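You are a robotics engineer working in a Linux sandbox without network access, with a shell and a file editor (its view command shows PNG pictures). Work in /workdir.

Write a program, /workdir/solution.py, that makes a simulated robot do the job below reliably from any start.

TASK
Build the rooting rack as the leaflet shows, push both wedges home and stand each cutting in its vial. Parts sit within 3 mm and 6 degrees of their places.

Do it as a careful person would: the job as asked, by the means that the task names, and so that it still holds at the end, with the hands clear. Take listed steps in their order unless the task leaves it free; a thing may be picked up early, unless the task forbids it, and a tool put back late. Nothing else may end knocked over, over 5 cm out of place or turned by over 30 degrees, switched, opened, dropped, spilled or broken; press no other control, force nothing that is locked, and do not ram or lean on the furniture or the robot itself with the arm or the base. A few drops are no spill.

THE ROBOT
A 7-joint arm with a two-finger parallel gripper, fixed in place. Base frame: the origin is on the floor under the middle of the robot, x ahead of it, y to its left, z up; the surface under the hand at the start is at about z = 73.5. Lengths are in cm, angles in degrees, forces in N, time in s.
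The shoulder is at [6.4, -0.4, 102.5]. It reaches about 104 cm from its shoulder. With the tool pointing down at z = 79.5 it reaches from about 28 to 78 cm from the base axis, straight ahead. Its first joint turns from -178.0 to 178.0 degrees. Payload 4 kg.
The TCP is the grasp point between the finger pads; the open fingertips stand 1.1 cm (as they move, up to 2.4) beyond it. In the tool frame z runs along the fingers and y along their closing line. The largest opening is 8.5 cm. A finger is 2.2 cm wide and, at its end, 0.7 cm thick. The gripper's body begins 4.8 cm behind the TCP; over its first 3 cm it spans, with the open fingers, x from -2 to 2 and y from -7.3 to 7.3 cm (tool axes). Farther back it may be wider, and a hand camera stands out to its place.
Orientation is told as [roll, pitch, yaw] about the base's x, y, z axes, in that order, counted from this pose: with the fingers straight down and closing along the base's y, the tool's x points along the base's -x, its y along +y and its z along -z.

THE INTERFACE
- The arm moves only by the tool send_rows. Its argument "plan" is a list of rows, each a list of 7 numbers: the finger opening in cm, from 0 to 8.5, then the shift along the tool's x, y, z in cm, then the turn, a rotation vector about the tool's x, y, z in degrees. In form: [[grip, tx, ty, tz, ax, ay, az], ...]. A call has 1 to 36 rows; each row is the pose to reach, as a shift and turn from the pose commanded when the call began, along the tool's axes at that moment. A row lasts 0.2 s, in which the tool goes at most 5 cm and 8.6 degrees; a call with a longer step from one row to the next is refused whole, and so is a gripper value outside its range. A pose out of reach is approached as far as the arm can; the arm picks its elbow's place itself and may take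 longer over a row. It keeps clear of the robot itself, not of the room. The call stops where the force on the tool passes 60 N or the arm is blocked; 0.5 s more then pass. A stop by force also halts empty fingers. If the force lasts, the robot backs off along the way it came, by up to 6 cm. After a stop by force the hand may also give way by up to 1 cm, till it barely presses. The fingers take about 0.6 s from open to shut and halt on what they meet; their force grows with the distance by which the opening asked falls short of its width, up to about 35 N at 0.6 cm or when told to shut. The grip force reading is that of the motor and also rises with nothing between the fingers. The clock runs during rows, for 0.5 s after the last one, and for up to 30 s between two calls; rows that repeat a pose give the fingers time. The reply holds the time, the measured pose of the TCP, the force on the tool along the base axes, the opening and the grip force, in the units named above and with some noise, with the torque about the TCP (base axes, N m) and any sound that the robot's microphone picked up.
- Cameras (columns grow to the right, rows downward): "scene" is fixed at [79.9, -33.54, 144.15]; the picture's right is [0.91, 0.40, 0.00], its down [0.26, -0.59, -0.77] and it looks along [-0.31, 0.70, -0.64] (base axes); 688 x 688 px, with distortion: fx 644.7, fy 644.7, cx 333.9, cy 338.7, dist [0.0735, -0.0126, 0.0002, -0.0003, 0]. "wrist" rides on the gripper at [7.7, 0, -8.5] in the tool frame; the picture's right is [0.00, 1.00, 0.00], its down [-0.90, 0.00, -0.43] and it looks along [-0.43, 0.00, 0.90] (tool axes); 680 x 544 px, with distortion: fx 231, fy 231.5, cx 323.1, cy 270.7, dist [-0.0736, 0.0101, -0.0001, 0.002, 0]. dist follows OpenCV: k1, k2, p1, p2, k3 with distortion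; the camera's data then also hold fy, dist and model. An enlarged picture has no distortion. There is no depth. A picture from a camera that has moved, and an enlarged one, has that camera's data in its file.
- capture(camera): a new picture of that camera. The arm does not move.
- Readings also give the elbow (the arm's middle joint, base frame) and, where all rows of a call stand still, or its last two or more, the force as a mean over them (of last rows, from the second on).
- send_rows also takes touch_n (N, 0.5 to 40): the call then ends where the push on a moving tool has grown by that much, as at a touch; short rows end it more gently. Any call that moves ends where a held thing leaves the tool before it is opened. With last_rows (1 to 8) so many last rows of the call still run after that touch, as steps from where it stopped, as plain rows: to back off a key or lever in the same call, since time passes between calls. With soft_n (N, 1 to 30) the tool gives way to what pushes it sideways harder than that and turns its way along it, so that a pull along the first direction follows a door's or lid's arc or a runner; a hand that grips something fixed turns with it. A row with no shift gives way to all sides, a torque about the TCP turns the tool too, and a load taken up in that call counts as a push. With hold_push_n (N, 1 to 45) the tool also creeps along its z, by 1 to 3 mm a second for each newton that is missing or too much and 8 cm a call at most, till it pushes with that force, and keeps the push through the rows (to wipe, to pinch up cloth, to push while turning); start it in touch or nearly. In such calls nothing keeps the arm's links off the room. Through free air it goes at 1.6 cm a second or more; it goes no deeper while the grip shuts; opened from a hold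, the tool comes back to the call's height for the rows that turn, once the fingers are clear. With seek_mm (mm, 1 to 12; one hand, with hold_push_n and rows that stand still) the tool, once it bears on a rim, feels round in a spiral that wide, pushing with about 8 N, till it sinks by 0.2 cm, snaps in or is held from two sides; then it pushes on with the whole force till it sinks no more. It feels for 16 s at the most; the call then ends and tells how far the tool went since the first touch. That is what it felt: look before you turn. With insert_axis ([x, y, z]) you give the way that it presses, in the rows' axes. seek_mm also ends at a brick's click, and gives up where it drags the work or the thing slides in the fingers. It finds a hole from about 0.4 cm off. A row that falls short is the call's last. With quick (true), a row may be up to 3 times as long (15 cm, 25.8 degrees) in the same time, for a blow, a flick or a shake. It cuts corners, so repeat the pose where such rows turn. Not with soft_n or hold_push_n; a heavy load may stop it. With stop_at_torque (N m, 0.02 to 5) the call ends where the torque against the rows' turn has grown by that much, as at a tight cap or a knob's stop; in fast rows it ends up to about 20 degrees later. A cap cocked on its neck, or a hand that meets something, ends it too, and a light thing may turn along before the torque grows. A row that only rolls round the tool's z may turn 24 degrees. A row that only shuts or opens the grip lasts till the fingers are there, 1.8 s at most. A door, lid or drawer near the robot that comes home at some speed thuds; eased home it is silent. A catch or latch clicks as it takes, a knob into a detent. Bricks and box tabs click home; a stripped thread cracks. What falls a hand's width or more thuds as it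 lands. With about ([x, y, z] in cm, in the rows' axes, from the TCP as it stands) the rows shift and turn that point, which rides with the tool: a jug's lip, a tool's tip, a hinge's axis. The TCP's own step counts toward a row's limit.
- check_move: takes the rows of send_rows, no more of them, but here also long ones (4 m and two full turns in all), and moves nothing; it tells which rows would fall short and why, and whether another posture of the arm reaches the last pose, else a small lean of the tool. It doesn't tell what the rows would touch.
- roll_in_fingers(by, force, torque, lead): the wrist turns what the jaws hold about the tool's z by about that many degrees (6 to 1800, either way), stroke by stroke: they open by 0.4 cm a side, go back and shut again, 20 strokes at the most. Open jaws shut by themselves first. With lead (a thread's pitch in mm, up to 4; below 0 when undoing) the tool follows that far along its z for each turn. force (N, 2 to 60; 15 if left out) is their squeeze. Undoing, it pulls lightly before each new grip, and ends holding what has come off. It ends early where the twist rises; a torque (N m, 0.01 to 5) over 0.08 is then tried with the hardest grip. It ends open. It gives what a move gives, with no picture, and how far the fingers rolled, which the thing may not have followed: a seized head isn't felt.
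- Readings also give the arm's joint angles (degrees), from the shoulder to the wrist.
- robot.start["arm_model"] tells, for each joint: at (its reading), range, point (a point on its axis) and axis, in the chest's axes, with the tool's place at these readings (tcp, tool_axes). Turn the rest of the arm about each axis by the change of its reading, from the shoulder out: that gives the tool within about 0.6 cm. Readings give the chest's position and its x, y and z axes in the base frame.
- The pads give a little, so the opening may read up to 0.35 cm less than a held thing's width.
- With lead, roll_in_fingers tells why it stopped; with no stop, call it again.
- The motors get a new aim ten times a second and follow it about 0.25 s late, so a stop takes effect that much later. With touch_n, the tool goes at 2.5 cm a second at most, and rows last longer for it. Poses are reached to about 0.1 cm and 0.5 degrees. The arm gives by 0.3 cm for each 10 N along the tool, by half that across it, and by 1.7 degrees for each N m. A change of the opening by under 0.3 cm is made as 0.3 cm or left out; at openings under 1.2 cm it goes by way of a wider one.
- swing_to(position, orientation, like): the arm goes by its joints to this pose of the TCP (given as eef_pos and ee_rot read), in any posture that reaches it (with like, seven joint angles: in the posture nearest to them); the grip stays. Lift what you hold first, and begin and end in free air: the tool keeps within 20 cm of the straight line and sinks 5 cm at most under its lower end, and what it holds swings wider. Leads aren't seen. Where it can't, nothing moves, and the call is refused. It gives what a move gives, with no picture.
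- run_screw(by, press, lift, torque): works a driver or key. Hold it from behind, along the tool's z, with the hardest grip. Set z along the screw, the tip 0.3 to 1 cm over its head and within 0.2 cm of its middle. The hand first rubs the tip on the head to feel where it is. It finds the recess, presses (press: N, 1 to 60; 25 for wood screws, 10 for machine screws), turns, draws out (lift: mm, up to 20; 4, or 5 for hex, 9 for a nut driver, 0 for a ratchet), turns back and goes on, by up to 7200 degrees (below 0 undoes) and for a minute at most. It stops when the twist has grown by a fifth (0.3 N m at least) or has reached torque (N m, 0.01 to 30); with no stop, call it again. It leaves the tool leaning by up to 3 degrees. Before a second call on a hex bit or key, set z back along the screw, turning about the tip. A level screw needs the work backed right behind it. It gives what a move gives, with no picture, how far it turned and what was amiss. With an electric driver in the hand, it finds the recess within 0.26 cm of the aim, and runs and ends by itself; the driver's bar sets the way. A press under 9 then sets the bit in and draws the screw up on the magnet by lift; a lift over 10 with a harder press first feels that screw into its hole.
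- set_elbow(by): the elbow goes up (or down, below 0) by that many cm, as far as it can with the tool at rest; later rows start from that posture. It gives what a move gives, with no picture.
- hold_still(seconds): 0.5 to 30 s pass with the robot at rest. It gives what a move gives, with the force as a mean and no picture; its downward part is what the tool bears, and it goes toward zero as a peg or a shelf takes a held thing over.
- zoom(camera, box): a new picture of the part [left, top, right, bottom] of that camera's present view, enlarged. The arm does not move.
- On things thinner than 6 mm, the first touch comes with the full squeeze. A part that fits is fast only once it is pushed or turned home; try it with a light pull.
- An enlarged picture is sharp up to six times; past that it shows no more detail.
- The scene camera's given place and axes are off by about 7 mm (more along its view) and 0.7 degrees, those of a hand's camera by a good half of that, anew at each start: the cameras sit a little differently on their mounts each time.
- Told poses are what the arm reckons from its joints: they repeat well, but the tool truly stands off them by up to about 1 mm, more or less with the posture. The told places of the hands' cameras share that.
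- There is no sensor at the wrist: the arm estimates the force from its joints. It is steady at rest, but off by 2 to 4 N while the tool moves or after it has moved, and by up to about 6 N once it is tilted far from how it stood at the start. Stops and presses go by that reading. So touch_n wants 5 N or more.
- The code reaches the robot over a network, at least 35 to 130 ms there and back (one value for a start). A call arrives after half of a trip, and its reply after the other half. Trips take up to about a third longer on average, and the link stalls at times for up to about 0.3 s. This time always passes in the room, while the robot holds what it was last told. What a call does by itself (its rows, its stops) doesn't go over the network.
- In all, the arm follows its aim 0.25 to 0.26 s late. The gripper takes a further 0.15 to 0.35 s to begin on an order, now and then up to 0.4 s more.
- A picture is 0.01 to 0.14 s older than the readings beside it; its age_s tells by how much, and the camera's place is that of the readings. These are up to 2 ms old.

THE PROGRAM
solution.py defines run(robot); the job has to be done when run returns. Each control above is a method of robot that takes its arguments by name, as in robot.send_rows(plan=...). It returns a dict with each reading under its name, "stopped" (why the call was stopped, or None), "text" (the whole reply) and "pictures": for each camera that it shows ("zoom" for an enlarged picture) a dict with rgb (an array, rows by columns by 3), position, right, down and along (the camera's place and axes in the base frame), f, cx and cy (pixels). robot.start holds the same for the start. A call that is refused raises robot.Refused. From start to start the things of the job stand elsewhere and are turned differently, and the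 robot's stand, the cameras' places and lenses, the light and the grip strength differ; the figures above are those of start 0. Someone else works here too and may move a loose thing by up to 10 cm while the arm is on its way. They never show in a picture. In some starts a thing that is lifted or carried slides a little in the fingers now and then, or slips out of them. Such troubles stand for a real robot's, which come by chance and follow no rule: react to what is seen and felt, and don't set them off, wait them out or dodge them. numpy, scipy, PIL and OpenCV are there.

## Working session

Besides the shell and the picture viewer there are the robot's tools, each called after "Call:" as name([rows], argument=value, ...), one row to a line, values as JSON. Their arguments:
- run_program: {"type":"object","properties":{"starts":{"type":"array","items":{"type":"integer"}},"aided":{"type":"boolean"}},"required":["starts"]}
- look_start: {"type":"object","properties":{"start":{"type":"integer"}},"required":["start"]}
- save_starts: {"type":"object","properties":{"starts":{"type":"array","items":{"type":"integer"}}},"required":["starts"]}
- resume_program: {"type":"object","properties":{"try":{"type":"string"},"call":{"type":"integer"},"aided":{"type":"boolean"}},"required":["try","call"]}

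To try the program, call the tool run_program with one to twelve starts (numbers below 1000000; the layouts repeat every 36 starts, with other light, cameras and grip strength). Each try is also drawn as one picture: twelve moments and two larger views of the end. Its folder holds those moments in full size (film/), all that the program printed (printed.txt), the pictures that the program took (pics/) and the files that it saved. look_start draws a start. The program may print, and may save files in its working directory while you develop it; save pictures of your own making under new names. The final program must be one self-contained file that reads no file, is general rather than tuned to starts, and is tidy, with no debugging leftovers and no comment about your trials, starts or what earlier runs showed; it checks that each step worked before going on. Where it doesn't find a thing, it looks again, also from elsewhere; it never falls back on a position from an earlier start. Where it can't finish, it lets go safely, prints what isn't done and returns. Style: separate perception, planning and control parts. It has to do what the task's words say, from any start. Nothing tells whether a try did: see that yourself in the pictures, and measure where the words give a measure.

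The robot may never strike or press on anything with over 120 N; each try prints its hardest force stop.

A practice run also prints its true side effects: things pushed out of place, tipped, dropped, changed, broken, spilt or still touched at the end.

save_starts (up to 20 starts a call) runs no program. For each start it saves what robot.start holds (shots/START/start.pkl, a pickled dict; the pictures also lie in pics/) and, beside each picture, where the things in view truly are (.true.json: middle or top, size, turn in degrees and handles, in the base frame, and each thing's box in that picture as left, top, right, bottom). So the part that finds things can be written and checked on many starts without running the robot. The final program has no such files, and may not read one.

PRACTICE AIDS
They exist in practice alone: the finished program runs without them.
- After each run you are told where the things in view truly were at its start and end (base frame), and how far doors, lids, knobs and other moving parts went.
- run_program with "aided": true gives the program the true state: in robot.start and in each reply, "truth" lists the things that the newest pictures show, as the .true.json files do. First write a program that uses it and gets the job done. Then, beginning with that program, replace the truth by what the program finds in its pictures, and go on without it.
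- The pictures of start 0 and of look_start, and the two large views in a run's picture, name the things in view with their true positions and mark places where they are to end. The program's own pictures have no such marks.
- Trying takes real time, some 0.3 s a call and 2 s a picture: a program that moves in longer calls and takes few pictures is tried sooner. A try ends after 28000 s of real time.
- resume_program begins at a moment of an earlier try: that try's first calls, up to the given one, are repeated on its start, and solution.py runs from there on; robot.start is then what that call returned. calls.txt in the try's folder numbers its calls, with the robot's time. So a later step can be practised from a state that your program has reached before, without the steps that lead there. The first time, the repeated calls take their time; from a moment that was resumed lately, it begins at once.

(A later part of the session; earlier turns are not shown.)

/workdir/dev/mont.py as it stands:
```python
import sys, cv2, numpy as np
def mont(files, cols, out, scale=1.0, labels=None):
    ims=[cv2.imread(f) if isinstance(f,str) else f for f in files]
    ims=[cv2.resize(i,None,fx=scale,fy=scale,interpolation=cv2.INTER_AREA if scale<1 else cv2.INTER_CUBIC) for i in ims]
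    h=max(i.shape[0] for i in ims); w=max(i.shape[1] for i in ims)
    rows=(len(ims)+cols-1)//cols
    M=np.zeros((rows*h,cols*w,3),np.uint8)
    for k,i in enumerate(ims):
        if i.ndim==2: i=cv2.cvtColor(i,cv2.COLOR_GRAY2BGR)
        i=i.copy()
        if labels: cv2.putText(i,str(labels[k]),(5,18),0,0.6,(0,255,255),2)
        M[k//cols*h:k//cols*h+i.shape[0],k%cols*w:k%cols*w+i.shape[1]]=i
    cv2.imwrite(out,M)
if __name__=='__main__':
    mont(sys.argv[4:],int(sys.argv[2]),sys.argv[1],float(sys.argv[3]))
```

```bash
cd /workdir; cat src/12_kinds.py src/34_transfers.py
```

```text
@dataclass
class Pinch:
    """A place on a part where two opposite faces can be gripped."""
    centre: tuple
    across: np.ndarray
    width: float
    depths: tuple       # how far past the centre the fingertips may reach, best first
    cost: float = 0.0


@dataclass(eq=False)
class Kind:
    """A sort of part: its shape, its colours, how it comes to rest and where it can be held."""
    name: str
    shape: Shape
    colours: list       # (colour, the solids of that colour)
    rests: list         # poses on level ground, up to a shift and a turn about the vertical
    pinches: list
    turns: int = 1      # so many turns about its own z axis look alike; 0 for any
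    slack: tuple = 0, 0  # how far it strays from such a rest: height, tilt


def lying(axis, angle, height):
    return shift(0, 0, height) @ turn(axis, angle)


def all_round(z, width, depths, cost=0.0):
    return [Pinch((0, 0, z), heading(angle), width, depths, cost) for angle in range(0, 180, 15)]


CHEEKS = Kind("cheek", CHEEK, [("wood", CHEEK.solids)], [lying(Y, 90, 0.6)],
              [Pinch((0, 0, 6.6), X, 1.2, (1.2,)), Pinch((0, 0, 8.0), Y, 3.2, (1.3, 0.5), 1.0),
               Pinch((0, 0, 5.0), Y, 5.4, (1.0, 0.3, -0.2), 1.5)], 2)
SLATES = Kind("slate", SLATE, [("slate", [SLATE.solids[0].swollen(0.2)])],
              [lying(X, -90, 0.25), lying(X, 90, 0.25)],
              [Pinch((x, 0, 3.0), Y, 0.5, (1.1,), 0.3 * abs(x)) for x in (0, -2, 2)])
RAILS = Kind("top rail", RAIL, [("wood", RAIL.solids)], [np.eye(4)],
             [Pinch((x, 0, 0.5), Y, 5.0, (0.9, 0.3), 0.4 * abs(x)) for x in (0, -2, 2)], 2)
WEDGES = Kind("wedge", WEDGE, [("walnut", WEDGE.solids)],
              [np.eye(4), lying(X, 90, 0.6), lying(X, -90, 0.6)],
              [Pinch((-1.75, 0, 1.2), Y, 1.2, (0.8, 0.4, 0.0)),
               Pinch((0, 0, 0.5), X, 4.4, (0.2, -0.2), 3.0),
               Pinch((-1.3, 0, 1), Z, 2.0, (0.2, -0.2), 3.0)])
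VIALS = Kind("vial", VIAL, [("glass", VIAL.solids)], [np.eye(4), lying(X, 90, VIAL_RADIUS)],
             all_round(9.8, 2.8, (1.1, 0.5)) + all_round(6.5, 2.8, (1.0, 0.5), 2.0), 0)
CUTTINGS = {
    colour: Kind(f"{colour} cutting", CUTTING, [(colour, LEAF_FAN), ("wood", CORK[:2])],
                 [lying(X, 96, 1.55)],
                 all_round(0.8, 2.9, (0.9, 0.55, 0.3)) + [Pinch((0, 0.7, 0.3), Z, 2.6, (0.35,), 3.0)],
                 0, (0.4, 8))
    for colour in ("purple", "green", "red", "yellow")}


@dataclass(eq=False)
class Part:
    kind: Kind
    pose: np.ndarray = None     # None while its whereabouts are unknown
    fitted: bool = False        # whether it is in its place in the rack

    @property
    def solids(self):
        return [] if self.pose is None else moved(self.kind.shape.solids, self.pose)

    @property
    def hiders(self):
        return [] if self.pose is None else moved(self.kind.shape.opaque, self.pose)

    @property
    def points(self):
        return apply(self.pose, self.kind.shape.skin)


@dataclass
class Seat:
    """A place in the rack."""
    name: str
    kind: Kind
    pose: np.ndarray
    entry: np.ndarray           # from there back to where the part starts to go in
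    part: Part = None           # the part that sits in it

    def poses(self):
        count = self.kind.turns or 24
        return np.array([self.pose @ turn(Z, 360 * k / count) for k in range(count)])


def rack_seats(leaf_order):
    """The rack's places in the leaflet's order."""
    sides = (("left", -1), ("right", 1))
    return [
        *(Seat(f"{name} cheek", CHEEKS, shift(side * MORTISE_X, 0, BASE_TOP), 1.0 * Z)
          for name, side in sides),
        Seat("slate", SLATES, shift(0, SLOT_Y, SLOT_FLOOR), (BASE_TOP - SLOT_FLOOR) * Z),
        Seat("top rail", RAILS, shift(0, 0, RAIL_SEAT), 2.7 * Z),
        *(Seat(f"{name} wedge", WEDGES, shift(side * 14.0, 0, RAIL_TOP) @ turn(Z, 90 + 90 * side),
               2.6 * side * X) for name, side in sides),
        *(Seat(f"vial {k + 1}", VIALS, shift(x, 0, SOCKET_FLOOR), (RAIL_TOP - SOCKET_FLOOR) * Z)
          for k, x in enumerate(SOCKETS_X)),
        *(Seat(f"{colour} cutting", CUTTINGS[colour], shift(x, 0, SOCKET_FLOOR + VIAL_LENGTH), 4.8 * Z)
          for colour, x in zip(leaf_order, SOCKETS_X))]


class Bench:
    """What is known of the things on the table."""

    GROUND = [box(BOARD_X, BOARD_Y, (-3, 0)), box(span(70), (-25, 70), (-5, TABLE_Z))]
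    FENCE = [box(span(5), (-30, 70), (-5, 90)).moved(shift(x, 0, 0)) for x in span(74)]

    def __init__(self):
        self.leaflet, self.reference = None, None
        self.parts = [*(Part(CHEEKS, rest) for rest in CHEEK_RESTS), Part(SLATES, SLATE_REST),
                      Part(RAILS, RAIL_REST), *map(Part, [WEDGES] * 2 + [VIALS] * 4),
                      *map(Part, CUTTINGS.values())]

    def loose(self, *kinds):
        return [part for part in self.parts if not part.fitted and (not kinds or part.kind in kinds)]

    def solids(self, *without):
        return [*self.GROUND, *self.FENCE, *BASE.solids, *FIXTURES.solids,
                *moved(LEAFLET.solids, self.leaflet),
                *(solid for part in self.parts if part not in without for solid in part.solids)]

    def hiders(self, *without):
        return [*BASE.solids, *FIXTURES.solids,
                *(solid for part in self.parts if part not in without for solid in part.hiders)]


# ==================================================================================================
# Planning: grasps and transfers
# ==================================================================================================

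PLAY = 1.2          # by so much the fingers open wider than a part
ABOVE_VIALS = 12.5  # the height at which the hand passes over everything loose


@lru_cache(maxsize=None)
def hand_sweep(width):
    """The room that the hand takes up, open and shut on a part of this width."""
    shut = hand_skin(width)
    return np.vstack([hand_skin(width + PLAY), shut[shut[:, 2] > -3]])


@lru_cache(maxsize=None)
def grasps_of(kind):
    """The tool poses in the part's frame that fit round it, with their widths and costs."""
    grasps = []
    for pinch in kind.pinches:
        first = unit(np.cross(pinch.across, Z if pinch.across[2] == 0 else X))
        tools, costs = [], []
        for angle, side, (rank, depth) in itertools.product(
                range(0, 360, 10), (1, -1), enumerate(pinch.depths)):
            z = turn(pinch.across, angle)[:3, :3] @ first
            tools.append(frame(pinch.centre + (depth - fingertip(pinch.width)) * z, z,
                               side * np.cross(pinch.across, z)))
            costs.append(pinch.cost + 0.5 * rank)
        skin = hand_sweep(pinch.width)
        pads = (skin[:, 2] > -1.5) & (np.abs(skin[:, 1]) < pinch.width / 2 + 0.2)
        room = clearance(carried(np.array(tools), skin[~pads]), kind.shape.solids, 0.3)
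        grasps += [(tool, pinch.width, cost)
                   for tool, cost, free in zip(tools, costs, room > 0.12) if free]
    return tuple(map(np.array, zip(*grasps)))


@dataclass
class Transfer:
    """A way of taking a part to a goal."""
    part: Part
    grasp: np.ndarray       # the tool in the part's frame
    width: float
    goal: np.ndarray
    pick: np.ndarray        # the arm's postures at either end
    place: np.ndarray
    cost: float


def hover_height(tools, width):
    """How far over each tool pose the hand is clear of everything loose."""
    tips = np.array([(x, 0, fingertip(width)) for x in span(1.1)])
    return np.maximum(4.0, ABOVE_VIALS - carried(tools, tips)[..., 2].min(1))


class Planner:
    """Chooses grasps, and the moves that have to come first where a part cannot go directly."""

    def __init__(self, kinematics, bench):
        self.kinematics, self.bench = kinematics, bench

    def stations(self, tools, widths, solids, entry=None):
        """The posture for each tool pose and what it costs; infinite where the hand cannot be.

        With an entry the pose is one of letting go: the hand comes that way and draws back.
        """
        postures, costs = np.zeros((len(tools), 7)), np.full(len(tools), np.inf)
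        tilt = np.degrees(np.arccos(np.clip(-tools[:, 2, 2], -1, 1)))
        for width in set(widths):
            at, skin = np.flatnonzero((widths == width) & (tilt < 82)), hand_sweep(width)
            room = np.ones(len(at))
            ways = [(0 * Z, 0)] + ([] if entry is None else [(entry / 2, 0), (entry, 0), (0 * Z, 3)])
            for offset, back in ways:
                if len(at):
                    poses = shift(offset) @ tools[at] @ shift(0, 0, -back)
                    room = np.minimum(room, self.room(poses, skin, solids))
                    at, room = at[room > 0.2], room[room > 0.2]
            if not len(at):
                continue
            postures[at], valid = self.kinematics.solve(tools[at])
            above = tools[at].copy()
            above[:, :3, 3] += (hover_height(above, width)[:, None] * Z if entry is None
                                else entry + 3 * Z)
            q, reached = self.kinematics.follow(above, postures[at], 6)
            valid &= (reached & (np.abs(q - postures[at]).max(1) < 40)
                      & (arm_clearance(self.kinematics, postures[at], solids) > 0.5))
            cost = (4 * (1 - room) ** 2 + (tilt[at] / 50) ** 2
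                    + self.kinematics.strain(postures[at]) + self.kinematics.strain(q))
            costs[at] = np.where(valid, cost, np.inf)
        return postures, costs

    def room(self, tools, skin, solids):
        """The hand's clearance; the level ground is better known than the things on it."""
        points = carried(tools, skin)
        ground = clearance(points, self.bench.GROUND, 0.4)
        things = clearance(points, [s for s in solids if s not in self.bench.GROUND], 1.0)
        return np.where(ground > 0.2, np.minimum(things, 2.5 * ground), 0)

    def transfers(self, part, goals, entry, ignored=(), start=None):
        """The ways of taking a part to one of the goals with a single grasp, best first."""
        grasps, widths, costs = grasps_of(part.kind)
        solids, start = self.bench.solids(part, *ignored), part.pose if start is None else start
        strays = [solid for other in self.bench.loose() if other not in (part, *ignored)
                  for solid in other.solids]
        goals = goals[clearance(carried(goals, part.kind.shape.skin), strays) > 0.5]
        picks, pick_costs = self.stations(start @ grasps, widths, solids)
        ranked = [k for k in np.argsort(costs + pick_costs) if np.isfinite(pick_costs[k])]
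        found = []
        while ranked and len(goals):
            if found and min(t.cost for t in found) < (costs + pick_costs)[ranked[0]] + 1.5:
                break
            batch, ranked = np.split(ranked, [max(8, 500 // len(goals))])
            k, j = np.array(list(itertools.product(batch, range(len(goals))))).T
            places, place_costs = self.stations(goals[j] @ grasps[k], widths[k], solids, entry)
            total = (costs + pick_costs)[k] + place_costs + np.abs(places - picks[k]).max(1) / 200
            found += [Transfer(part, grasps[k[i]], widths[k[i]], goals[j[i]], picks[k[i]], places[i],
                               total[i]) for i in np.flatnonzero(np.isfinite(total))]
            ranked = list(ranked)
        return sorted(found, key=lambda transfer: transfer.cost)

    def free_spots(self, part, rest):
        """Poses for setting a part down on the board, well away from the work still to come."""
        places = ground_grid((-40, 40), (-20, 4), 0, 2.0).reshape(-1, 3)
        centred = shift(-apply(rest, part.kind.shape.skin.mean(0)) * (1, 1, 0)) @ rest
        things = [s for s in self.bench.solids(part) if s not in self.bench.GROUND]
        needed = [*BASE.solids, *(solid for other in self.bench.loose(CHEEKS, SLATES, RAILS, WEDGES, VIALS)
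                                  if other is not part for solid in other.solids)]
        merit = (0.5 * np.minimum(distance_from(needed, places + Z), 10)
                 - 0.3 * np.abs(norm((places - self.kinematics.shoulder)[:, :2], axis=1) - 50).clip(10))
        spots = []
        for yaw in range(0, 360, 30):
            poses = np.array([shift(place) @ turn(Z, yaw) @ centred for place in places])
            points = carried(poses, part.kind.shape.skin[::3])
            room = clearance(points, things, 4.0)
            inside = box(BOARD_X, BOARD_Y, span(99)).distance(points).max(1) < -1.0
            score = np.where(inside & (room > 0.8), merit + room, -np.inf)
            for _ in range(2):
                best = np.argmax(score)
                if np.isfinite(score[best]):
                    spots.append(poses[best])
                score[norm(places - places[best], axis=1) < 8] = -np.inf
        return np.array(spots).reshape(-1, 4, 4)

    def aside(self, part, depth=1):
        """A transfer that gets a part out of the way, or first one that hinders this."""
        rest = max(part.kind.rests, key=lambda rest: rest[2, :3] @ part.pose[2, :3])
        spots = self.free_spots(part, rest)
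        return (next(iter(self.transfers(part, spots, Z)), None)
                or (self.clearing(part, spots, Z, depth - 1) if depth else None))

    def clearing(self, part, goals, entry, depth=1):
        """A transfer that takes away something loose that is in the way."""
        ends = np.array([part.points.mean(0), goals[0, :3, 3]])
        near = sorted(((distance_from(other.solids, ends).min(), k, other) for k, other in enumerate(
            self.bench.loose(VIALS, WEDGES, *CUTTINGS.values()))
            if other is not part and other.pose is not None))
        suspects = [other for distance, _, other in near if distance < 14][:4]
        if not suspects or not self.transfers(part, goals, entry, suspects):
            return None
        for count in range(1, len(suspects) + 1):
            for group in itertools.combinations(suspects, count):
                if self.transfers(part, goals, entry, group):
                    move = next(filter(None, (self.aside(other, depth) for other in group)), None)
                    if move:
                        return move
        return None

    def staging(self, part, goals, entry):
        """A transfer to a spot from which another grasp takes the part to its goal."""
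        for rest in part.kind.rests:
            spots, tried = self.free_spots(part, rest), []
            for move in self.transfers(part, spots, Z):
                if len(tried) < 6 and not any(np.allclose(move.goal, spot) for spot in tried):
                    tried.append(move.goal)
                    if self.transfers(part, goals, entry, start=move.goal):
                        return move
        return None

    def next_move(self, seat):
        """The next transfer towards filling the seat, and whether it is the one that fills it."""
        parts = [part for part in self.bench.loose(seat.kind) if part.pose is not None]
        parts.sort(key=lambda part: norm(part.pose[:3, 3] - seat.pose[:3, 3]))
        for part in parts:
            for move in self.transfers(part, seat.poses(), seat.entry):
                return move, True
        for helper in (self.clearing, self.staging):
            for part in parts:
                move = helper(part, seat.poses(), seat.entry)
                if move:
                    return move, False
        return None, False
```

```bash
cd /workdir; cat src/20_fitting.py src/22_board.py src/24_finding.py src/26_leaflet.py
```

```text
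# ==================================================================================================
# Perception: pictures and edge fitting
# ==================================================================================================

class View:
    """A picture with its camera; for the wrist camera also with the hand that stands in it."""

    def __init__(self, picture, on_wrist, opening):
        self.rgb = np.asarray(picture["rgb"], np.float32)
        self.size = np.array(self.rgb.shape[1::-1])
        self.focal = np.array([picture["f"], picture.get("fy", picture["f"])])
        self.centre = np.array([picture["cx"], picture["cy"]]) - 0.5
        self.distortion = picture.get("dist", np.zeros(5))
        self.told, self.on_wrist, self.opening = told_camera(picture), on_wrist, round(opening, 1)
        self.camera, self.tool, self.behind_hand = self.told, None, None

    def locate(self, board, told_mount, mount_error):
        """Puts the view into the board frame."""
        self.camera = inv(board) @ self.told
        hand = []
        if self.on_wrist:
            self.tool, self.camera = self.camera @ inv(told_mount), self.camera @ mount_error
            hand = moved(hand_solids(self.opening)[:-4], self.tool)
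        self.behind_hand = self.silhouette([solid.swollen(0.1) for solid in hand])
        return self

    def silhouette(self, solids):
        mask = np.zeros(self.rgb.shape[:2], np.uint8)
        for solid in solids:
            local = apply(inv(self.camera), solid.skin(1.5))
            local = local[(local[:, 2] > 1) & (norm(local[:, :2], axis=1) < 2.3 * local[:, 2])]
            if len(local):
                cv2.fillConvexPoly(mask, cv2.convexHull(np.int32(np.rint(self.pixels(local)))), 1)
        return mask

    @property
    def eye(self):
        return self.camera[:3, 3]

    def pixels(self, local):
        """Where points given in the camera's axes appear."""
        k1, k2, p1, p2, k3 = self.distortion
        xy = np.clip(local[..., :2] / np.maximum(local[..., 2:], 1e-3), -2.5, 2.5)
        x, y = xy[..., 0], xy[..., 1]
        r2 = x * x + y * y
        radial = 1 + r2 * (k1 + r2 * (k2 + r2 * k3))
        return np.stack([x * radial + 2 * p1 * x * y + p2 * (r2 + 2 * x * x),
                         y * radial + 2 * p2 * x * y + p1 * (r2 + 2 * y * y)],
                        -1) * self.focal + self.centre

    def project(self, points):
        return self.pixels(apply(inv(self.camera), points))

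    def shows(self, points, hiders=()):
        """Which points lie inside the picture, and neither behind the hand nor behind a hider."""
        local = apply(inv(self.camera), points)
        uv = self.pixels(local)
        seen = ((local[..., 2] > 2) & (uv > 3).all(-1) & (uv < self.size - 4).all(-1)
                & (sample(self.behind_hand, uv) == 0))
        for solid in hiders:
            seen[seen] = ~solid.hides(self.eye, points[seen])
        return seen


def told_camera(picture):
    axes = np.c_[picture["right"], picture["down"], picture["along"]]
    return rigid(Rotation.from_matrix(axes).as_matrix(), picture["position"])


def sample(image, uv):
    """The image's values at the given pixels."""
    flat = np.asarray(uv, np.float32).reshape(-1, 2)
    padded = np.resize(flat, (-(-len(flat) // 1024), 1024, 2))
    values = cv2.remap(image, padded, None, cv2.INTER_LINEAR, borderMode=cv2.BORDER_REPLICATE)
    return values.reshape(padded.size // 2, -1)[:len(flat)].reshape(uv.shape[:-1] + image.shape[2:])


def visible_pieces(view, shape, pose, hiders=()):
    """The pieces of a shape's edges that a view shows in full."""
    pieces = shape.pieces(apply(inv(pose), view.eye))
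    probes = apply(pose, pieces[:, ::3])
    seen = view.shows(probes, [*hiders, *moved(shape.opaque, pose)]).all(1)
    ends = view.project(probes)
    return pieces[seen & (norm(ends[:, 0] - ends[:, -1], axis=1) > 1.5)]


REACH = 40      # samples to either side of a model edge
CONTRAST = 7.0  # grey levels of an edge that is just plain to see


def scan_edges(view, curves, x, spread):
    """Looks for the picture's edges across each model piece.

    Gives how each piece moves with the parameters and, for each place across it, where the nearest
    edge is and how plain; all in samples, whose size in pixels comes last.
    """
    uv = view.pixels(curves(x))
    normal = unit(np.gradient(uv, axis=1)[..., ::-1] * (1, -1))
    rate = np.stack([((view.pixels(curves(x + step)) - uv) * normal).sum(-1).mean(1) / 1e-3
                     for step in 1e-3 * np.eye(len(x))], 1)
    size = np.maximum(0.6, 2.5 * norm(rate * spread, axis=1) / REACH)
    across = size[:, None, None] * np.arange(-REACH, REACH + 1)
    profile = sample(view.rgb, uv[:, :, None] + normal[:, :, None] * across[..., None]).mean(1)
    slope = 3.0 * norm(ndimage.gaussian_filter1d(profile, 1.5, axis=1, order=1), axis=2)
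    before, after = np.roll(slope, 1, 1), np.roll(slope, -1, 1)
    peak = ((slope > before) & (slope >= after) & (slope > 0.5 * CONTRAST)
            & (slope > 0.3 * ndimage.maximum_filter1d(slope, 11, axis=1)))
    peak[:, [0, -1]], slope[:, [0, -1]] = True, 0
    place = np.arange(-REACH, REACH + 1) + np.clip(
        0.5 * (before - after) / (before - 2 * slope + after - 1e-9), -0.5, 0.5)
    nearest = tuple(ndimage.distance_transform_edt(~peak, (1e3, 1), False, True))
    plain = slope ** 2 / (slope ** 2 + CONTRAST ** 2)
    return rate / size[:, None], place[nearest], plain[nearest], size


def align(sightings, spread, guesses=120, rounds=3):
    """Finds the parameters that lay model edges on the pictures' edges.

    A sighting is a view and a function from the parameters to edge pieces in that camera's axes.
    The parameters are expected within about their spread of zero. Gives them, and the share of the
    pieces that an edge supports.
    """
    spread, random = np.asarray(spread, float), np.random.default_rng(0)
    x, support = np.zeros(len(spread)), 0.0
    for narrow in 0.3 ** np.arange(rounds):
        scans = [scan_edges(view, curves, x, spread * narrow)
                 for view, curves in sightings]
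        rate, place, plain, _ = (np.concatenate(column) for column in zip(*scans))
        rows, prior = np.arange(len(rate)), np.diag(3.0 / spread ** 2)
        moments = (rate[:, :, None] * rate[:, None, :]).reshape(len(rate), -1)
        steps = random.normal(size=(guesses if narrow == 1 else 12, len(x))) * spread * narrow
        steps[0] = 0
        for width in (7, 5, 4, 3, 2, 1.6, 1.6, 1.6):
            offset = steps @ rate.T
            at = np.clip(np.rint(offset).astype(int) + REACH, 0, 2 * REACH)
            miss = place[rows, at] - offset
            weight = plain[rows, at] * np.exp(-0.5 * (miss / width) ** 2)
            stiffness = (weight @ moments).reshape(-1, len(x), len(x)) + prior
            pull = (weight * miss) @ rate - (x + steps) @ prior
            steps += np.linalg.solve(stiffness, pull[..., None])[..., 0]
        best = np.argmax(weight.sum(1) - 0.5 * (((x + steps) / spread) ** 2).sum(1))
        x, support = x + steps[best], weight[best].mean()
    return x, support


def fit_pose(views, shape, pose, spread, hiders=(), axes=None, **search):
    """Refines a shape's pose; gives it with its support.

    The spread is the expected error along and about the axes of the pose `axes`, which by default
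    is the shape's own. A zero holds that freedom still.
    """
    axes, spread = pose if axes is None else axes, np.asarray(spread, float)
    free = np.eye(6)[spread > 0]

    def posed(x):
        return axes @ twist(x @ free) @ inv(axes) @ pose

    def sighting(view, pieces):
        return view, lambda x: apply(inv(view.camera) @ posed(x), pieces)

    shown = [(view, visible_pieces(view, shape, pose, hiders)) for view in views]
    sightings = [sighting(view, pieces) for view, pieces in shown if len(pieces)]
    if sum(len(pieces) for _, pieces in shown) < 8:
        return pose, 0.0
    x, support = align(sightings, spread[spread > 0], **search)
    return posed(x), support


# ==================================================================================================
# Perception: the work board and the wrist camera's true mount
# ==================================================================================================

def greenness(rgb):
    """A hue measure that shade leaves alone: high on the board and on glass, low on wood."""
    return np.log((rgb[..., 1] + 6) / (rgb[..., 0] + 6))


def ground_grid(x, y, z, cell):
    xs, ys = np.arange(x[0], x[1] + 1e-6, cell), np.arange(y[0], y[1] + 1e-6, cell)
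    return np.stack([*np.meshgrid(xs, ys), np.full((len(ys), len(xs)), float(z))], -1)


def guess_board(views):
    """The board's rough pose in the robot's frame, from its pattern of green and wood."""
    cell, best = 0.8, (-np.inf, None)
    ground = ground_grid((-60, 140), (-130, 130), BOARD_HEIGHT + 1, cell)
    maps = []
    for view in views:
        seen, hue = view.shows(ground), sample(greenness(view.rgb), view.project(ground))
        local = [cv2.blur(np.float32(a), (21, 21)) for a in (hue * seen, seen)]
        maps.append(np.clip(hue - local[0] / (local[1] + 1e-3), -0.12, 0.12) * seen)
    evidence, patch = np.float32(sum(maps)), ground_grid(span(52), span(52), 0.5, cell)
    wood = [*BASE.solids, box(span(17), (-20, -15), (0, 2)), *FIXTURES.solids]
    plan = np.where(box(BOARD_X, BOARD_Y, span(2)).distance(patch) < 0, 1.0, -1.0)
    plan[np.min([solid.distance(patch) for solid in wood], 0) < 0] = -1.0
    plan = np.float32(plan - cv2.blur(plan, (21, 21)))
    middle = (len(plan) - 1) / 2
    for yaw in range(0, 360, 2):
        spin = cv2.getRotationMatrix2D((middle, middle), -yaw, 1)
        match = cv2.filter2D(evidence, -1, cv2.warpAffine(plan, spin, plan.shape))
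        match[ground @ heading(yaw + 90) < 30] = -np.inf  # the rack faces the robot
        at = np.unravel_index(np.argmax(match), match.shape)
        if match[at] > best[0]:
            best = match[at], shift(*ground[at][:2], BOARD_HEIGHT) @ turn(Z, yaw)
    return best[1]


LANDMARKS = Shape(np.vstack([BASE.edges, FIXTURES.edges, apply(RAIL_REST, pierced_top(2.5, 1.0))]),
                  [*BASE.solids, *FIXTURES.solids, RAIL.solids[0].moved(RAIL_REST),
                   *(s.moved(rest) for rest in CHEEK_RESTS for s in CHEEK.solids)])


def calibrate(views):
    """Fits the board's pose and the camera's mount at once, to wrist views from all round.

    Gives the correction to either, and the support.
    """
    def corrections(x):
        return twist(np.r_[x[:3], 0, 0, x[3]]), twist(x[4:])

    def sighting(view, pieces):
        def curves(x):
            board, mount = corrections(x)
            return apply(inv(view.camera @ mount) @ board, pieces)
        return view, curves

    shown = [(view, visible_pieces(view, LANDMARKS, np.eye(4))) for view in views]
    x, support = align([sighting(view, pieces) for view, pieces in shown if len(pieces)],
                       [0.4] * 10, guesses=30, rounds=4)
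    return *corrections(x), support


# ==================================================================================================
# Perception: finding loose parts
# ==================================================================================================

# Ranges of log(green / red), log(blue / green) and log(brightness), all relative to the board.
PALETTE = {"purple": ((-0.8, -0.08), (0.24, 2), (-2, 1)),
           "green": ((0.22, 2), (-2, -0.12), (-2, 1)),
           "red": ((-3, -0.52), (-0.2, 1), (-2, 1)),
           "yellow": ((-0.16, 0.12), (-3, -0.42), (-1, 1)),
           "wood": ((-0.42, -0.14), (-0.6, -0.13), (-0.8, 1)),
           "walnut": ((-0.45, -0.12), (-0.17, 0.18), (-2, -0.12)),
           "slate": ((-0.14, 0.04), (0.06, 0.26), (-2, -0.2))}
BOARD_TILES = [box((x - 0.2, x + 11.2), (y - 0.2, y + 11), (-0.1, 0))
               for x in range(*BOARD_X, 11) for y in np.linspace(*BOARD_Y, 3, endpoint=False)]
LEVELS, CELL = (0.4, 1.0, 1.6, 4.0, 7.0, 10.0), 0.4


def board_colour(views):
    ground = ground_grid(BOARD_X, BOARD_Y, 0, 1.5).reshape(-1, 3)
    return np.median(np.vstack([sample(view.rgb, view.project(ground))[
        view.shows(ground, LANDMARKS.solids)] for view in views]), 0)


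def colour_map(view, colour, reference):
    """How much each pixel is of the colour, from 0 to 1."""
    light = np.log((cv2.GaussianBlur(view.rgb, (0, 0), 0.7) + 4) / (reference + 4), dtype=np.float32)
    hues = light[..., 1] - light[..., 0], light[..., 2] - light[..., 1], light.max(2)
    if colour == "glass":  # a streak that is greener than what lies behind it
        behind = cv2.morphologyEx(hues[0], cv2.MORPH_OPEN, np.ones((51, 51)))
        board = view.silhouette(BOARD_TILES) > view.silhouette([BASE.solids[0].swollen(-0.1)])
        behind[board] = np.maximum(behind[board], 0)
        return np.clip((hues[0] - behind - 0.03) / 0.05, 0, 1) * (hues[0] < 0.3) * (hues[1] > -0.2)
    inside = [np.minimum(hue - low, high - hue) for hue, (low, high) in zip(hues, PALETTE[colour])]
    share = np.clip(0.5 + np.min(inside, 0) / 0.06, 0, 1)
    return np.maximum(share, hues[2] < -1.1) if colour == "walnut" else share  # black in the shade


def ground_height(points):
    return np.where(box(BOARD_X, BOARD_Y, span(99)).distance(points) < 0, 0.0, TABLE_Z)


class Finder:
    """Finds parts in several views: their colours vote for places, their edges settle the pose."""

    def __init__(self, views, reference, hiders):
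        self.views, self.reference = views, reference
        self.tall = [solid for solid in hiders if solid.pose[2, 3] > 2]
        self.ground = ground_grid((-56, 56), (-28, 28), 0, CELL)
        self.ground[..., 2] = ground_height(self.ground)
        self.maps, self.sights, self.layers = {}, {}, {}

    def colour_maps(self, colour):
        if colour not in self.maps:
            self.maps[colour] = [colour_map(view, colour, self.reference) for view in self.views]
        return self.maps[colour]

    def layer(self, colour, level):
        """For each place at a height over the ground, the share of views that show the colour."""
        points = self.ground + level * Z
        if level not in self.sights:
            self.sights[level] = [
                (view.project(points),
                 view.shows(points, self.tall) * np.maximum(0, unit(view.eye - points)[..., 2]))
                for view in self.views]
        if (colour, level) not in self.layers:
            pixels, weights = zip(*self.sights[level])
            votes = sum(weight * sample(image, uv)
                        for image, uv, weight in zip(self.colour_maps(colour), pixels, weights))
            self.layers[colour, level] = np.float32(votes / (sum(weights) + 0.2))
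        return self.layers[colour, level]

    def votes(self, kind, rest, taken):
        """How well the colours agree with the kind resting like this, at each place."""
        reach = CELL * np.ceil((np.abs(apply(rest, kind.shape.skin)[:, :2]).max() + 1.5) / CELL)
        patch, shares = ground_grid(span(reach), span(reach), 0, CELL), []
        for colour, solids in kind.colours:
            depth = np.stack([distance_from(moved(solids, rest), patch + z * Z) for z in LEVELS])
            inside = depth < 0
            around = (depth > 0.4) & (depth < 1.2) & inside.any((1, 2), keepdims=True)
            kernels = np.float32(inside / inside.sum() - 0.7 * around / around.sum())
            shares.append(sum(cv2.filter2D(self.layer(colour, z) * ~taken(z), -1, kernel)
                              for z, kernel in zip(LEVELS, kernels) if kernel.any()))
        return np.prod(np.maximum(shares, 0), 0) ** (1 / len(shares))

    def guesses(self, kind, solids):
        """The poses with most votes, in room that the solids leave free."""
        @lru_cache
        def taken(level):
            points = (self.ground + level * Z).reshape(-1, 1, 3)
            return clearance(points, solids, 0.3).reshape(self.ground.shape[:2]) < 0.2

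        best = []
        for rest in kind.rests:
            found, alike = [], kind.turns == 0 and rest[2, 2] > 0.9
            for yaw in [0] if alike else range(0, 360, 12):
                votes = self.votes(kind, turn(Z, yaw) @ rest, taken)
                for _ in range(5 if alike else 1):
                    at = np.unravel_index(np.argmax(votes), votes.shape)
                    found.append((votes[at], shift(self.ground[at]) @ turn(Z, yaw) @ rest))
                    votes[norm(self.ground - self.ground[at], axis=2) < 1.2] = 0
            best += sorted(found, key=lambda guess: -guess[0])[:12 // len(kind.rests)]
        return [guess for guess in best if guess[0] > 0.06]

    def find(self, kind, solids, hiders):
        """The likeliest pose of one more part of the kind, and how sure that is."""
        best = None, 0.0
        for votes, pose in self.guesses(kind, solids):
            pose, support = settle_pose(self.views, kind, pose, 0.35, 6, hiders)
            if support * votes ** 0.25 > best[1]:
                best = pose, support * votes ** 0.25
        return best

    def discount(self, colour, solids):
        """Keeps what is known to be there from voting for something else."""
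        for view, image in zip(self.views, self.colour_maps(colour)):
            image[view.silhouette([solid.swollen(0.2) for solid in solids]) > 0] *= 0.3
        self.layers = {key: layer for key, layer in self.layers.items() if key[0] != colour}


def settle_pose(views, kind, pose, reach, yaw, hiders):
    """Fits a resting part that is expected within a reach and a yaw of the given pose."""
    (height, tilt), axis = kind.slack, pose[:3, 2]
    upright = abs(axis[2]) > 0.9
    axes = frame(apply(pose, kind.shape.skin.mean(0)), Z, pose[:3, 0] if upright else axis)
    spread = np.array([reach, reach, height, tilt, tilt, yaw], float)
    if kind.turns == 0:
        spread[5 if upright else 3] = 0
    return fit_pose(views, kind.shape, pose, spread, hiders, axes, guesses=40)


# ==================================================================================================
# Perception: the leaflet
# ==================================================================================================

LEAF_HUES = {"purple": (-0.3, 0.45), "green": (0.45, -0.4), "red": (-0.8, 0), "yellow": (0, -0.8)}


def find_leaflet(views, reference):
    """The leaflet's pose, from where its lower rim parts paper from table, and the support."""
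    def rim(margin):
        return np.array([(x, -margin, 0) for x in range(-20, 21, 4)]
                        + [(x, y, 0) for x in span(21 + margin) for y in range(1, 14, 3)])

    poses = np.array([shift(x, y, 0) @ turn(Z, yaw) @ LEAFLET_LEAN for x, y, yaw in
                      itertools.product(range(-20, 21), range(9, 24), range(-30, 31, 3))])
    inside, outside, votes = carried(poses, rim(-0.8)), carried(poses, rim(0.9)), 0
    for view in views:
        wood = colour_map(view, "wood", reference)
        contrast = sample(wood, view.project(outside)) - sample(wood, view.project(inside))
        votes += (contrast * view.shows(inside) * view.shows(outside)).sum(1)
    pose = poses[np.argmax(votes)]
    return fit_pose(views, LEAFLET, pose, (0.6, 0.6, 0.1, 0.5, 0, 1.5),
                    axes=frame(pose[:3, 3], Z, pose[:3, 0]))


def read_leaflet(views, leaflet):
    """The leaves' colours from left to right in the drawing of the finished rack; None if unclear."""
    band = ground_grid(span(6), (6.6, 8.6), 0, 0.08)
    points = apply(leaflet, band)
    votes = {colour: np.zeros(band.shape[1]) for colour in LEAF_HUES}
    for view in views:
        if view.shows(points).all():
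            light = np.log(sample(view.rgb, view.project(points)) + 4)
            hue = np.diff(light - np.percentile(light, 80, axis=(0, 1)), axis=2)
            for colour, expected in LEAF_HUES.items():
                likeness = np.maximum(0, unit(hue) @ unit(expected) - 0.85)
                votes[colour] += (likeness * (hue ** 2).sum(2)).sum(0)
    places = {colour: band[0, np.argmax(ndimage.gaussian_filter1d(vote, 5)), 0]
              for colour, vote in votes.items()}
    order = sorted(places, key=places.get)
    steps = np.diff([places[colour] for colour in order])
    return order if steps.min() > max(1.0, 0.5 * steps.max()) else None
```

```bash
cd /workdir; cat src/30_kinematics.py src/32_paths.py src/40_control.py; cat exp/e5.py
```

```text
# ==================================================================================================
# Planning: the arm's postures and paths
# ==================================================================================================

class Kinematics:
    """The arm's joints in the board frame. Every method works on many postures at once."""

    MARGIN = np.array([10, 8, 10, 6, 12, 6, 12])

    def __init__(self, model, chest):
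        self.at, limits = np.array(model["at"]), np.array(model["range"])
        self.low, self.high = limits[:, 0] + self.MARGIN, limits[:, 1] - self.MARGIN
        self.low[3] = 14  # short of a straight elbow, where the arm loses its way
        self.points, self.axes = apply(chest, model["point"]), unit(model["axis"]) @ chest[:3, :3].T
        tool_axes = Rotation.from_matrix(np.transpose(model["tool_axes"])).as_matrix()
        self.tool = chest @ rigid(tool_axes, model["tcp"])
        self.shoulder, self.ahead = self.points[1], bearing(chest[:3, 0])

    def forward(self, q):
        """The tool's poses, and a point on each joint's axis with that axis."""
        poses, points, axes = np.tile(np.eye(4), (len(q), 1, 1)), [], []
        for point, axis, angle in zip(self.points, self.axes, np.radians(q - self.at).T):
            points.append(poses[:, :3, :3] @ point + poses[:, :3, 3])
            axes.append(poses[:, :3, :3] @ axis)
            joint = np.tile(np.eye(4), (len(q), 1, 1))
            joint[:, :3, :3] = Rotation.from_rotvec(angle[:, None] * axis).as_matrix()
            joint[:, :3, 3] = point - joint[:, :3, :3] @ point
            poses = poses @ joint
        return poses @ self.tool, np.stack(points, 1), np.stack(axes, 1)

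    def follow(self, goals, q, steps=12, limited=True):
        """The postures near q, with the same elbow swivel, that come nearest to the goals."""
        q, lever = np.array(q, float), 20.0
        for _ in range(steps):
            poses, points, axes = self.forward(q)
            spin = Rotation.from_matrix(goals[:, :3, :3] @ poses[:, :3, :3].transpose(0, 2, 1))
            error = np.hstack([goals[:, :3, 3] - poses[:, :3, 3], lever * spin.as_rotvec()])
            rates = np.concatenate([np.cross(axes, poses[:, None, :3, 3] - points), lever * axes], 2)
            rates[:, 2] = 0
            damped = rates.transpose(0, 2, 1) @ rates + np.eye(6)
            step = np.degrees(rates @ np.linalg.solve(damped, error[..., None]))[..., 0]
            q += step * np.minimum(1, 35 / (np.abs(step).max(1, keepdims=True) + 1e-9))
            q = np.clip(q, self.low, self.high) if limited else wrapped(q)
        return q, norm(error, axis=1) < 0.1

    def solve(self, goals):
        """Elbow-up postures for the goals, with the elbow swivelled least, and which are valid."""
        wrists = goals[:, :3, 3] - 31 * goals[:, :3, 2] - self.shoulder
        seeds = np.tile([0.0, 30, 0, 85, 0, 60, 0], (len(goals), 1))
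        seeds[:, 0] = wrapped(bearing(wrists.T) - self.ahead)
        seeds[:, 6] = wrapped(bearing(goals[:, :3, 0].T) - bearing(wrists.T))
        plain, reached = self.follow(goals, seeds, 22, limited=False)
        best, costs = plain.copy(), np.full(len(goals), np.inf)
        for swivel, flip in itertools.product((0, -40, 40), (False, True)):
            todo = np.flatnonzero(reached & (costs > 0.5))
            if not len(todo):
                break
            q = plain[todo] + (0, 0, swivel, 0, 0, 0, 0)
            if flip:
                q = wrapped(q * (1, 1, 1, 1, 1, -1, 1) + (0, 0, 0, 0, 180, 0, 180))
            q, valid = self.follow(goals[todo], q, 12 if swivel else 3, limited=False)
            cost = np.where(valid & self.allowed(q), self.strain(q), np.inf)
            better = cost < costs[todo]
            best[todo[better]], costs[todo[better]] = q[better], cost[better]
        return best, np.isfinite(costs)

    def allowed(self, q):
        return ((q >= self.low) & (q <= self.high)).all(1) & (q[:, 1] > -35)

    def strain(self, q):
        """Grows as joints near their limits, the wrist straightens, or the elbow swivels."""
        room = np.c_[np.minimum(q - self.low, self.high - q), np.abs(q[:, 5]) + 5]
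        return (np.maximum(0, 1 - room / 25) ** 2).sum(1) + np.abs(q[:, 2]) / 100


def clearance(points, solids, most=2.0):
    """For each set of points, its least distance from the solids, up to a cap."""
    least = np.full(len(points), most)
    owner, points = np.repeat(np.arange(len(points)), points.shape[1]), points.reshape(-1, 3)
    low, high = points.min(0), points.max(0)
    for solid in solids:
        centre, reach = solid.pose[:3, 3], np.abs(solid.pose[:3, :3]) @ solid.half + most
        if (centre + reach > low).all() and (centre - reach < high).all():
            near = np.flatnonzero(points[:, 2] < centre[2] + reach[2])
            for axis in (0, 1):
                near = near[np.abs(points[near, axis] - centre[axis]) < reach[axis]]
            np.minimum.at(least, owner[near], solid.distance(points[near]))
    return least


def carried(poses, points):
    """The points, given in the tool frame, at each of the tool's poses."""
    return points @ poses[:, :3, :3].transpose(0, 2, 1) + poses[:, None, :3, 3]


def arm_clearance(kinematics, q, solids):
    """How far forearm and wrist stay from the solids."""
    poses, joints, _ = kinematics.forward(q)
    wrist = joints[:, 5, None]
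    ends = np.stack([joints[:, 3], poses[:, :3, 3] - 22 * poses[:, :3, 2]], 1)
    spine = np.hstack([wrist + share * (ends - wrist) for share in (0, 0.3, 0.6, 1)])
    return clearance(spine, solids, 8.0) - 5.5


def between(*postures):
    """Closely spaced postures along straight lines in joint space."""
    legs = [np.linspace(a, b, int(np.abs((b - a) * (2, 2, 1, 2, 1, 1, 1)).max() / 6) + 2)[1:]
            for a, b in zip(postures, postures[1:])]
    return np.vstack(legs)


def plan_route(kinematics, start, goal, points, solids):
    """Postures to pass from start to goal, as low as keeps the points (tool frame) clear; or None."""
    ends = np.array([start, goal])
    poses = kinematics.forward(ends)[0]
    tight = clearance(carried(poses, points), solids, 3.0) - 0.2
    inward = unit((kinematics.shoulder - poses[:, :3, 3]) * (1, 1, 0))
    for level in (None, 16, 20, 24, 28, 33, 38, 44):
        route = [start, goal]
        if level is not None:
            lifted = poses.copy()
            lifted[:, 2, 3] = np.maximum(poses[:, 2, 3], level)
            above, reached = kinematics.follow(lifted, ends)
            lifted[~reached, :3, 3] += (0.4 * (lifted - poses)[:, 2, 3, None] * inward)[~reached]
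            route = [start, *kinematics.follow(lifted, above)[0], goal]
        postures = between(*route)
        along = kinematics.forward(postures)[0]
        moved = norm(along[:, None, :3, 3] - poses[:, :3, 3], axis=2)
        needed = np.minimum(2.8, (tight + 0.15 * np.maximum(0, moved - 3)).min(1))
        if ((clearance(carried(along, points), solids, 3.0) >= needed).all()
                and arm_clearance(kinematics, postures, solids).min() > 0):
            return route[1:]
    return None


def leaning(position, side, lean):
    """A tool pose with the camera towards the given bearing and the fingers leaning away from it."""
    return frame(position, -Z - np.tan(np.radians(lean)) * heading(side), heading(side))


def nearest_posture(kinematics, goal):
    q = kinematics.solve(goal[None])[0]
    return kinematics.follow(goal[None], np.clip(q, kinematics.low, kinematics.high))[0][0]


# ==================================================================================================
# Control
# ==================================================================================================

FINGERS_DOWN = np.diag([-1.0, 1.0, -1.0])


class Setback(Exception):
    """A step did not work out; the job looks again and retries."""


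def told_tool(reading):
    rotation = Rotation.from_euler("xyz", reading["ee_rot"], degrees=True).as_matrix()
    return rigid(rotation @ FINGERS_DOWN, reading["eef_pos"])


class Arm:
    """Moves the hand and takes pictures, all in the board frame."""

    def __init__(self, robot):
        self.robot, self.reading, self.opening = robot, robot.start, 8.5
        self.told_mount = inv(told_tool(robot.start)) @ told_camera(robot.start["pictures"]["wrist"])
        self.mount_error = np.eye(4)
        self.set_board(np.eye(4))

    def set_board(self, board):
        start = self.robot.start
        chest = rigid(np.transpose(start["chest axes"]), start["chest position"])
        self.board, self.kinematics = board, Kinematics(start["arm_model"], inv(board) @ chest)

    @property
    def tool(self):
        return inv(self.board) @ told_tool(self.reading)

    @property
    def joints(self):
        return np.array(self.reading["joint angles"])

    @property
    def width(self):
        return self.reading["grip_width"]

    @property
    def force(self):
        return self.board[:3, :3].T @ self.reading.get("mean force", self.reading["force"])

    def locate(self, view):
        return view.locate(self.board, self.told_mount, self.mount_error)

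    def view(self, picture, camera):
        return self.locate(View(picture, camera == "wrist", self.width))

    def look(self, camera="wrist"):
        return self.view(self.robot.capture(camera=camera)["pictures"][camera], camera)

    def zoom(self, view, points, camera="wrist"):
        """An enlarged picture of the part of the present view in which the points lie."""
        uv = np.clip(view.project(points), 0, view.size)
        low, high = uv.min(0), uv.max(0)
        half = np.clip((0.55 * (high - low) / view.size).max(), 0.1, 0.5) * view.size
        middle = np.clip((low + high) / 2, half, view.size - half)
        bounds = [int(edge) for edge in (*(middle - half), *(middle + half))]
        return self.view(self.robot.zoom(camera=camera, box=bounds)["pictures"]["zoom"], camera)

    def send(self, steps, **options):
        """Sends rows; tells why they were stopped, if they were."""
        plan = [[float(self.opening), *map(float, step)] for step in steps]
        self.reading = self.robot.send_rows(plan=plan, **options)
        return self.reading["stopped"]

    def trace(self, poses, stride=4.0, **options):
        """Takes the tool through closely spaced poses; tells why it was stopped, if it was."""
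        poses = list(poses)
        while poses:
            origin, steps = inv(self.tool), [np.zeros(6)]
            while poses and len(steps) < 30 and norm(steps[-1][3:]) < 130:
                step = untwist(origin @ poses.pop(0))
                change = step - steps[-1]
                count = int(max(norm(change[:3]) / stride, norm(change[3:]) / 8.2)) + 1
                steps += list(np.linspace(steps[-1], step, count + 1)[1:])
            stopped = self.send(steps[1:], **options)
            if stopped:
                return stopped
        return None

    def glide(self, goal, stride=2.0, **options):
        """Moves in a straight line."""
        start = self.tool
        step = untwist(inv(start) @ goal)
        count = int(max(norm(step[:3]) / stride, norm(step[3:]) / 5)) + 1
        return self.trace([start @ twist(step * (k + 1) / count) for k in range(count)], **options)

    def grip(self, opening):
        self.opening = opening
        self.send([np.zeros(6)])
        return self.width

    def settle(self, goal):
        """Takes out what the measured pose still lacks of the goal."""
        for _ in range(3):
            distance, angle = gap(self.tool, goal)
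            if distance < 0.025 and angle < 0.12:
                break
            self.glide(goal)

    def swing(self, posture):
        """Goes by the joints, in halves where the whole way is refused."""
        told = self.board @ self.kinematics.forward(posture[None])[0][0]
        angles = Rotation.from_matrix(told[:3, :3] @ FINGERS_DOWN).as_euler("xyz", degrees=True)
        try:
            self.reading = self.robot.swing_to(position=told[:3, 3].tolist(),
                                               orientation=angles.tolist(), like=posture.tolist())
            return self.reading["stopped"]
        except self.robot.Refused:
            if np.abs(posture - self.joints).max() < 30:
                return self.trace(self.kinematics.forward(between(self.joints, posture))[0])
            return self.swing((self.joints + posture) / 2) or self.swing(posture)

    def travel(self, posture, points, solids):
        """Takes the arm to a posture, keeping the points (tool frame) clear of the solids."""
        route = plan_route(self.kinematics, self.joints, posture, points, solids)
        if route is None:
            raise Setback("no free way for the arm")
        for stage in route:
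            change = np.abs(stage - self.joints)
            if change[[0, 2, 4, 6]].max() > 20:
                stopped = self.swing(stage)
            else:
                way = self.kinematics.forward(between(self.joints, stage))[0]
                stopped = change.max() > 0.5 and self.trace(way)
            if stopped:
                raise Setback(f"the arm was stopped on its way ({stopped})")


import pickle, time
SURVEY = [((20, -11, 22), 180, 12), ((-8, -11, 23), 180, 20), ((-30, -8, 22), 90, -10), ((0,-5,22),90,-62),
          ((0, -8, 22), 90, -10), ((31, -8, 20), 90, -10), ((8, -11, 23), 0, 20), ((-22, -9, 22), 0, 12)]
def run(robot):
    arm=Arm(robot); st=robot.start
    arm.set_board(guess_board([arm.view(st['pictures'][c],c) for c in ('scene','wrist')]))
    solids=[box(span(50),(-28,22),(-5,13)), box(span(50),(0,40),(-1,0)).moved(shift(0,10,0)@turn(X,60))]
    pics=[]; truth={}; out=[]; t=time.time()
    order=SURVEY if arm.joints[6]>0 else SURVEY[::-1]
    for p,side,lean in order:
        G=leaning(p,side,lean); q=nearest_posture(arm.kinematics,G)
        try: arm.travel(q,hand_skin(8.5),solids)
        except Setback as e: print(e)
        out.append((round(gap(arm.tool,G)[0],1),int(np.abs(arm.joints-q).max())))
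        r=robot.capture(camera='wrist'); pics.append((r['pictures']['wrist'],arm.reading['joint angles']))
        for x in r['truth']: truth[x['name'],tuple(x['centre'])]=x
    r=robot.capture(camera='scene')
    pickle.dump(dict(start=st,board=arm.board,pics=pics,scene=r['pictures']['scene'],truth=list(truth.values())),open('survey.pkl','wb'))
    print([(float(a),b) for a,b in out],arm.reading['t'],round(time.time()-t))
```

```bash
cd /workdir; cat dev/common.py dev/t_find.py dev/t_plan.py dev/py; ls shots | head -50; ls runs
```

```text
import sys, pickle, time, glob, numpy as np, cv2
sys.path.insert(0,'/workdir'); sys.path.insert(0,'/workdir/dev')
from solution import *
from mont import mont
np.set_printoptions(suppress=True,linewidth=170,precision=2)
class R: pass
def load(path,cal=True):
    d=pickle.load(open(path,'rb')); r=R(); r.start=d['start']; arm=Arm(r); arm.set_board(d['board'])
    views=[arm.view(p,'wrist') for p,_ in d['pics']]
    if cal:
        board,sup=fit_pose(views,LANDMARKS,np.eye(4),(1.2,1.2,0.4,0,0,1.2))
        arm.set_board(arm.board@board); [arm.locate(v) for v in views]
        b,m,sup=calibrate(views)
        arm.set_board(arm.board@b); arm.mount_error=arm.mount_error@m; [arm.locate(v) for v in views]
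        d['sup']=sup
    return d,arm,views
def bgr(v): return cv2.cvtColor(np.clip(v.rgb,0,255).astype(np.uint8),cv2.COLOR_RGB2BGR)
def truths(d,arm):
    out=[]; by=untwist(arm.board)[5]
    for t in d['truth']:
        p=apply(inv(arm.board),t['centre'])
        if not any(n==t['name'] and norm(p-q)<0.5 for n,q,_,_ in out): out.append((t['name'],p,(t['yaw']-by+180)%360-180,t['tilt']))
    return out
SURVEYS=['runs/008_start0/survey.pkl']+sorted(glob.glob('runs/009_*/survey.pkl'),key=lambda s:int(s.split('start')[1].split('/')[0]))
def overlay(v,shape,pose,hiders=(),size=400,green=False,pad=1.3,others=()):
    uv=v.project(apply(pose,shape.skin)); lo,hi=np.clip(uv.min(0),0,v.size),np.clip(uv.max(0),0,v.size); c=(lo+hi)/2; h=max((hi-lo).max()/2*pad,10); k=size/(2*h)
    M=np.array([[k,0,size/2-k*c[0]],[0,k,size/2-k*c[1]]])
    src=bgr(v) if not green else cv2.cvtColor(np.clip(128+greenness(v.rgb)*500,0,255).astype(np.uint8),cv2.COLOR_GRAY2BGR)
    im=cv2.warpAffine(src,M,(size,size),flags=cv2.INTER_CUBIC)
    for sh,po,col in ((shape,pose,(0,0,255)),*[(a,b,(255,255,0)) for a,b in others]):
        for pc in visible_pieces(v,sh,po,hiders):
            for q in (v.project(apply(po,pc[::3]))@M[:,:2].T+M[:,2]):
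                if 0<=q[0]<size-1 and 0<=q[1]<size-1: im[int(round(q[1])),int(round(q[0]))]=col; im[int(round(q[1]))+(q[1]<size-2),int(round(q[0]))]=col
    return im
from common import *
NAMES={'purple':'trade','green':'pothos','red':'coleus','yellow':'philo'}
for i in (map(int,sys.argv[1:]) if sys.argv[1:] else range(len(SURVEYS))):
    d,arm,views=load(SURVEYS[i]); T=truths(d,arm); t0=time.time(); ref=board_colour(views)
    L,s=find_leaflet(views,ref); order=read_leaflet(views,L)
    hiders=LANDMARKS.solids+moved(SLATE.solids,SLATE_REST); F=Finder(views,ref,hiders); out=[''.join(c[0] for c in order or 'x')]
    solids=hiders+[box(span(22),(-1,40),(-2,30)).moved(frame(L[:3,3],Z,L[:3,0]))]
    F.discount('glass',moved(LEAFLET.solids,L))
    for kind in [*CUTTINGS.values(),*[WEDGES]*3,*[VIALS]*5]:
        pose,sure=F.find(kind,solids,hiders)
        if pose is None: out.append(f'{kind.name[:3]}:none'); continue
        part=Part(kind,pose); solids=solids+part.solids; hiders=hiders+part.hiders; F.discount(kind.colours[0][0],part.solids)
        key=NAMES.get(kind.name.split()[0],kind.name); c=apply(pose,{'wedge':(0,0,1),'vial':(0,0,5.5)}.get(kind.name,(0,0,1.75)))
        n,p,yaw,tilt=min([t for t in T if key in t[0]],key=lambda t:norm(t[1]-c))
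        dy=(bearing(pose[:3,0])-yaw+180)%360-180 if kind.name=='wedge' else angle_between(pose[:3,2],np.sin(np.radians(tilt))*heading(yaw-90)+np.cos(np.radians(tilt))*Z)
        out.append(f'{kind.name[:1]}:{sure:.2f}/{norm(p-c):.1f}/{dy:.0f}'+(f'@{c[0]:.0f},{c[1]:.0f}' if norm(p-c)>1 else ''))
    print(SURVEYS[i].split('_')[1][5:7],' '.join(out[:1]+out[1:]),round(time.time()-t0),flush=True)
from common import *
import json, tab
NAMES={'purple':'trade','green':'pothos','red':'coleus','yellow':'philo'}
def scene(s):
    st=pickle.load(open(f'shots/{s}/start.pkl','rb')); T=tab.things(s); b=tab.base(T)
    r=R(); r.start=st; arm=Arm(r); arm.set_board(shift(*b['centre'][:2],74.4)@turn(Z,b['yaw']))
    bench=Bench(); lx=-3
    for t in T:
        c=apply(inv(arm.board),t['centre']); yaw=t['yaw']-b['yaw']
        for p in bench.parts:
            if p.pose is None and NAMES.get(p.kind.name.split()[0],p.kind.name) in t['name']:
                p.pose=shift(c)@turn(Z,yaw)@turn(X,t['tilt'])@shift(0,0,-{'wedge':1,'vial':5.5}.get(p.kind.name,1.75))
                if p.kind is VIALS and t['tilt']>45: lx=max(lx,c[0]+28)
                break
    bench.leaflet=shift(lx,14,0)@LEAFLET_LEAN
    return arm,bench
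def tilt(T): return round(angle_between(T[:3,2],-Z))
if __name__=='__main__':
  for s in map(int,sys.argv[1:]):
    arm,bench=scene(s); P=Planner(arm.kinematics,bench); out=[]; t0=time.time()
    for seat in rack_seats(list(CUTTINGS)):
        for k in range(5):
            m,final=P.next_move(seat)
            if m is None: out.append(f'**{seat.name} FAIL**'); break
            d=f'{tilt(m.part.pose@m.grasp)}/{tilt(m.goal@m.grasp)}:{m.cost:.1f}'
            out.append(f'{seat.name.split()[-1][:2]}{d}' if final else f'[{m.part.kind.name[:3]}>{m.goal[0,3]:.0f},{m.goal[1,3]:.0f} {d}]')
            m.part.pose=m.goal
            if final: m.part.fitted=True; break
    print(s,' '.join(out),round(time.time()-t0),flush=True)
#!/bin/bash
cd /workdir; PYTHONPATH=/workdir/dev:$PYTHONPATH exec python3 "$@"
0
1
10
11
12
13
14
15
16
17
18
19
2
20
21
22
23
24
25
3
4
5
6
7
8
9
002_start0
004_start8
005_start10
006_start10
007_start10
008_start0
008_start6
009_start1
009_start12
009_start14
009_start15
009_start19
009_start2
009_start22
009_start24
009_start3
009_start5
009_start6
009_start8
010_start1
```

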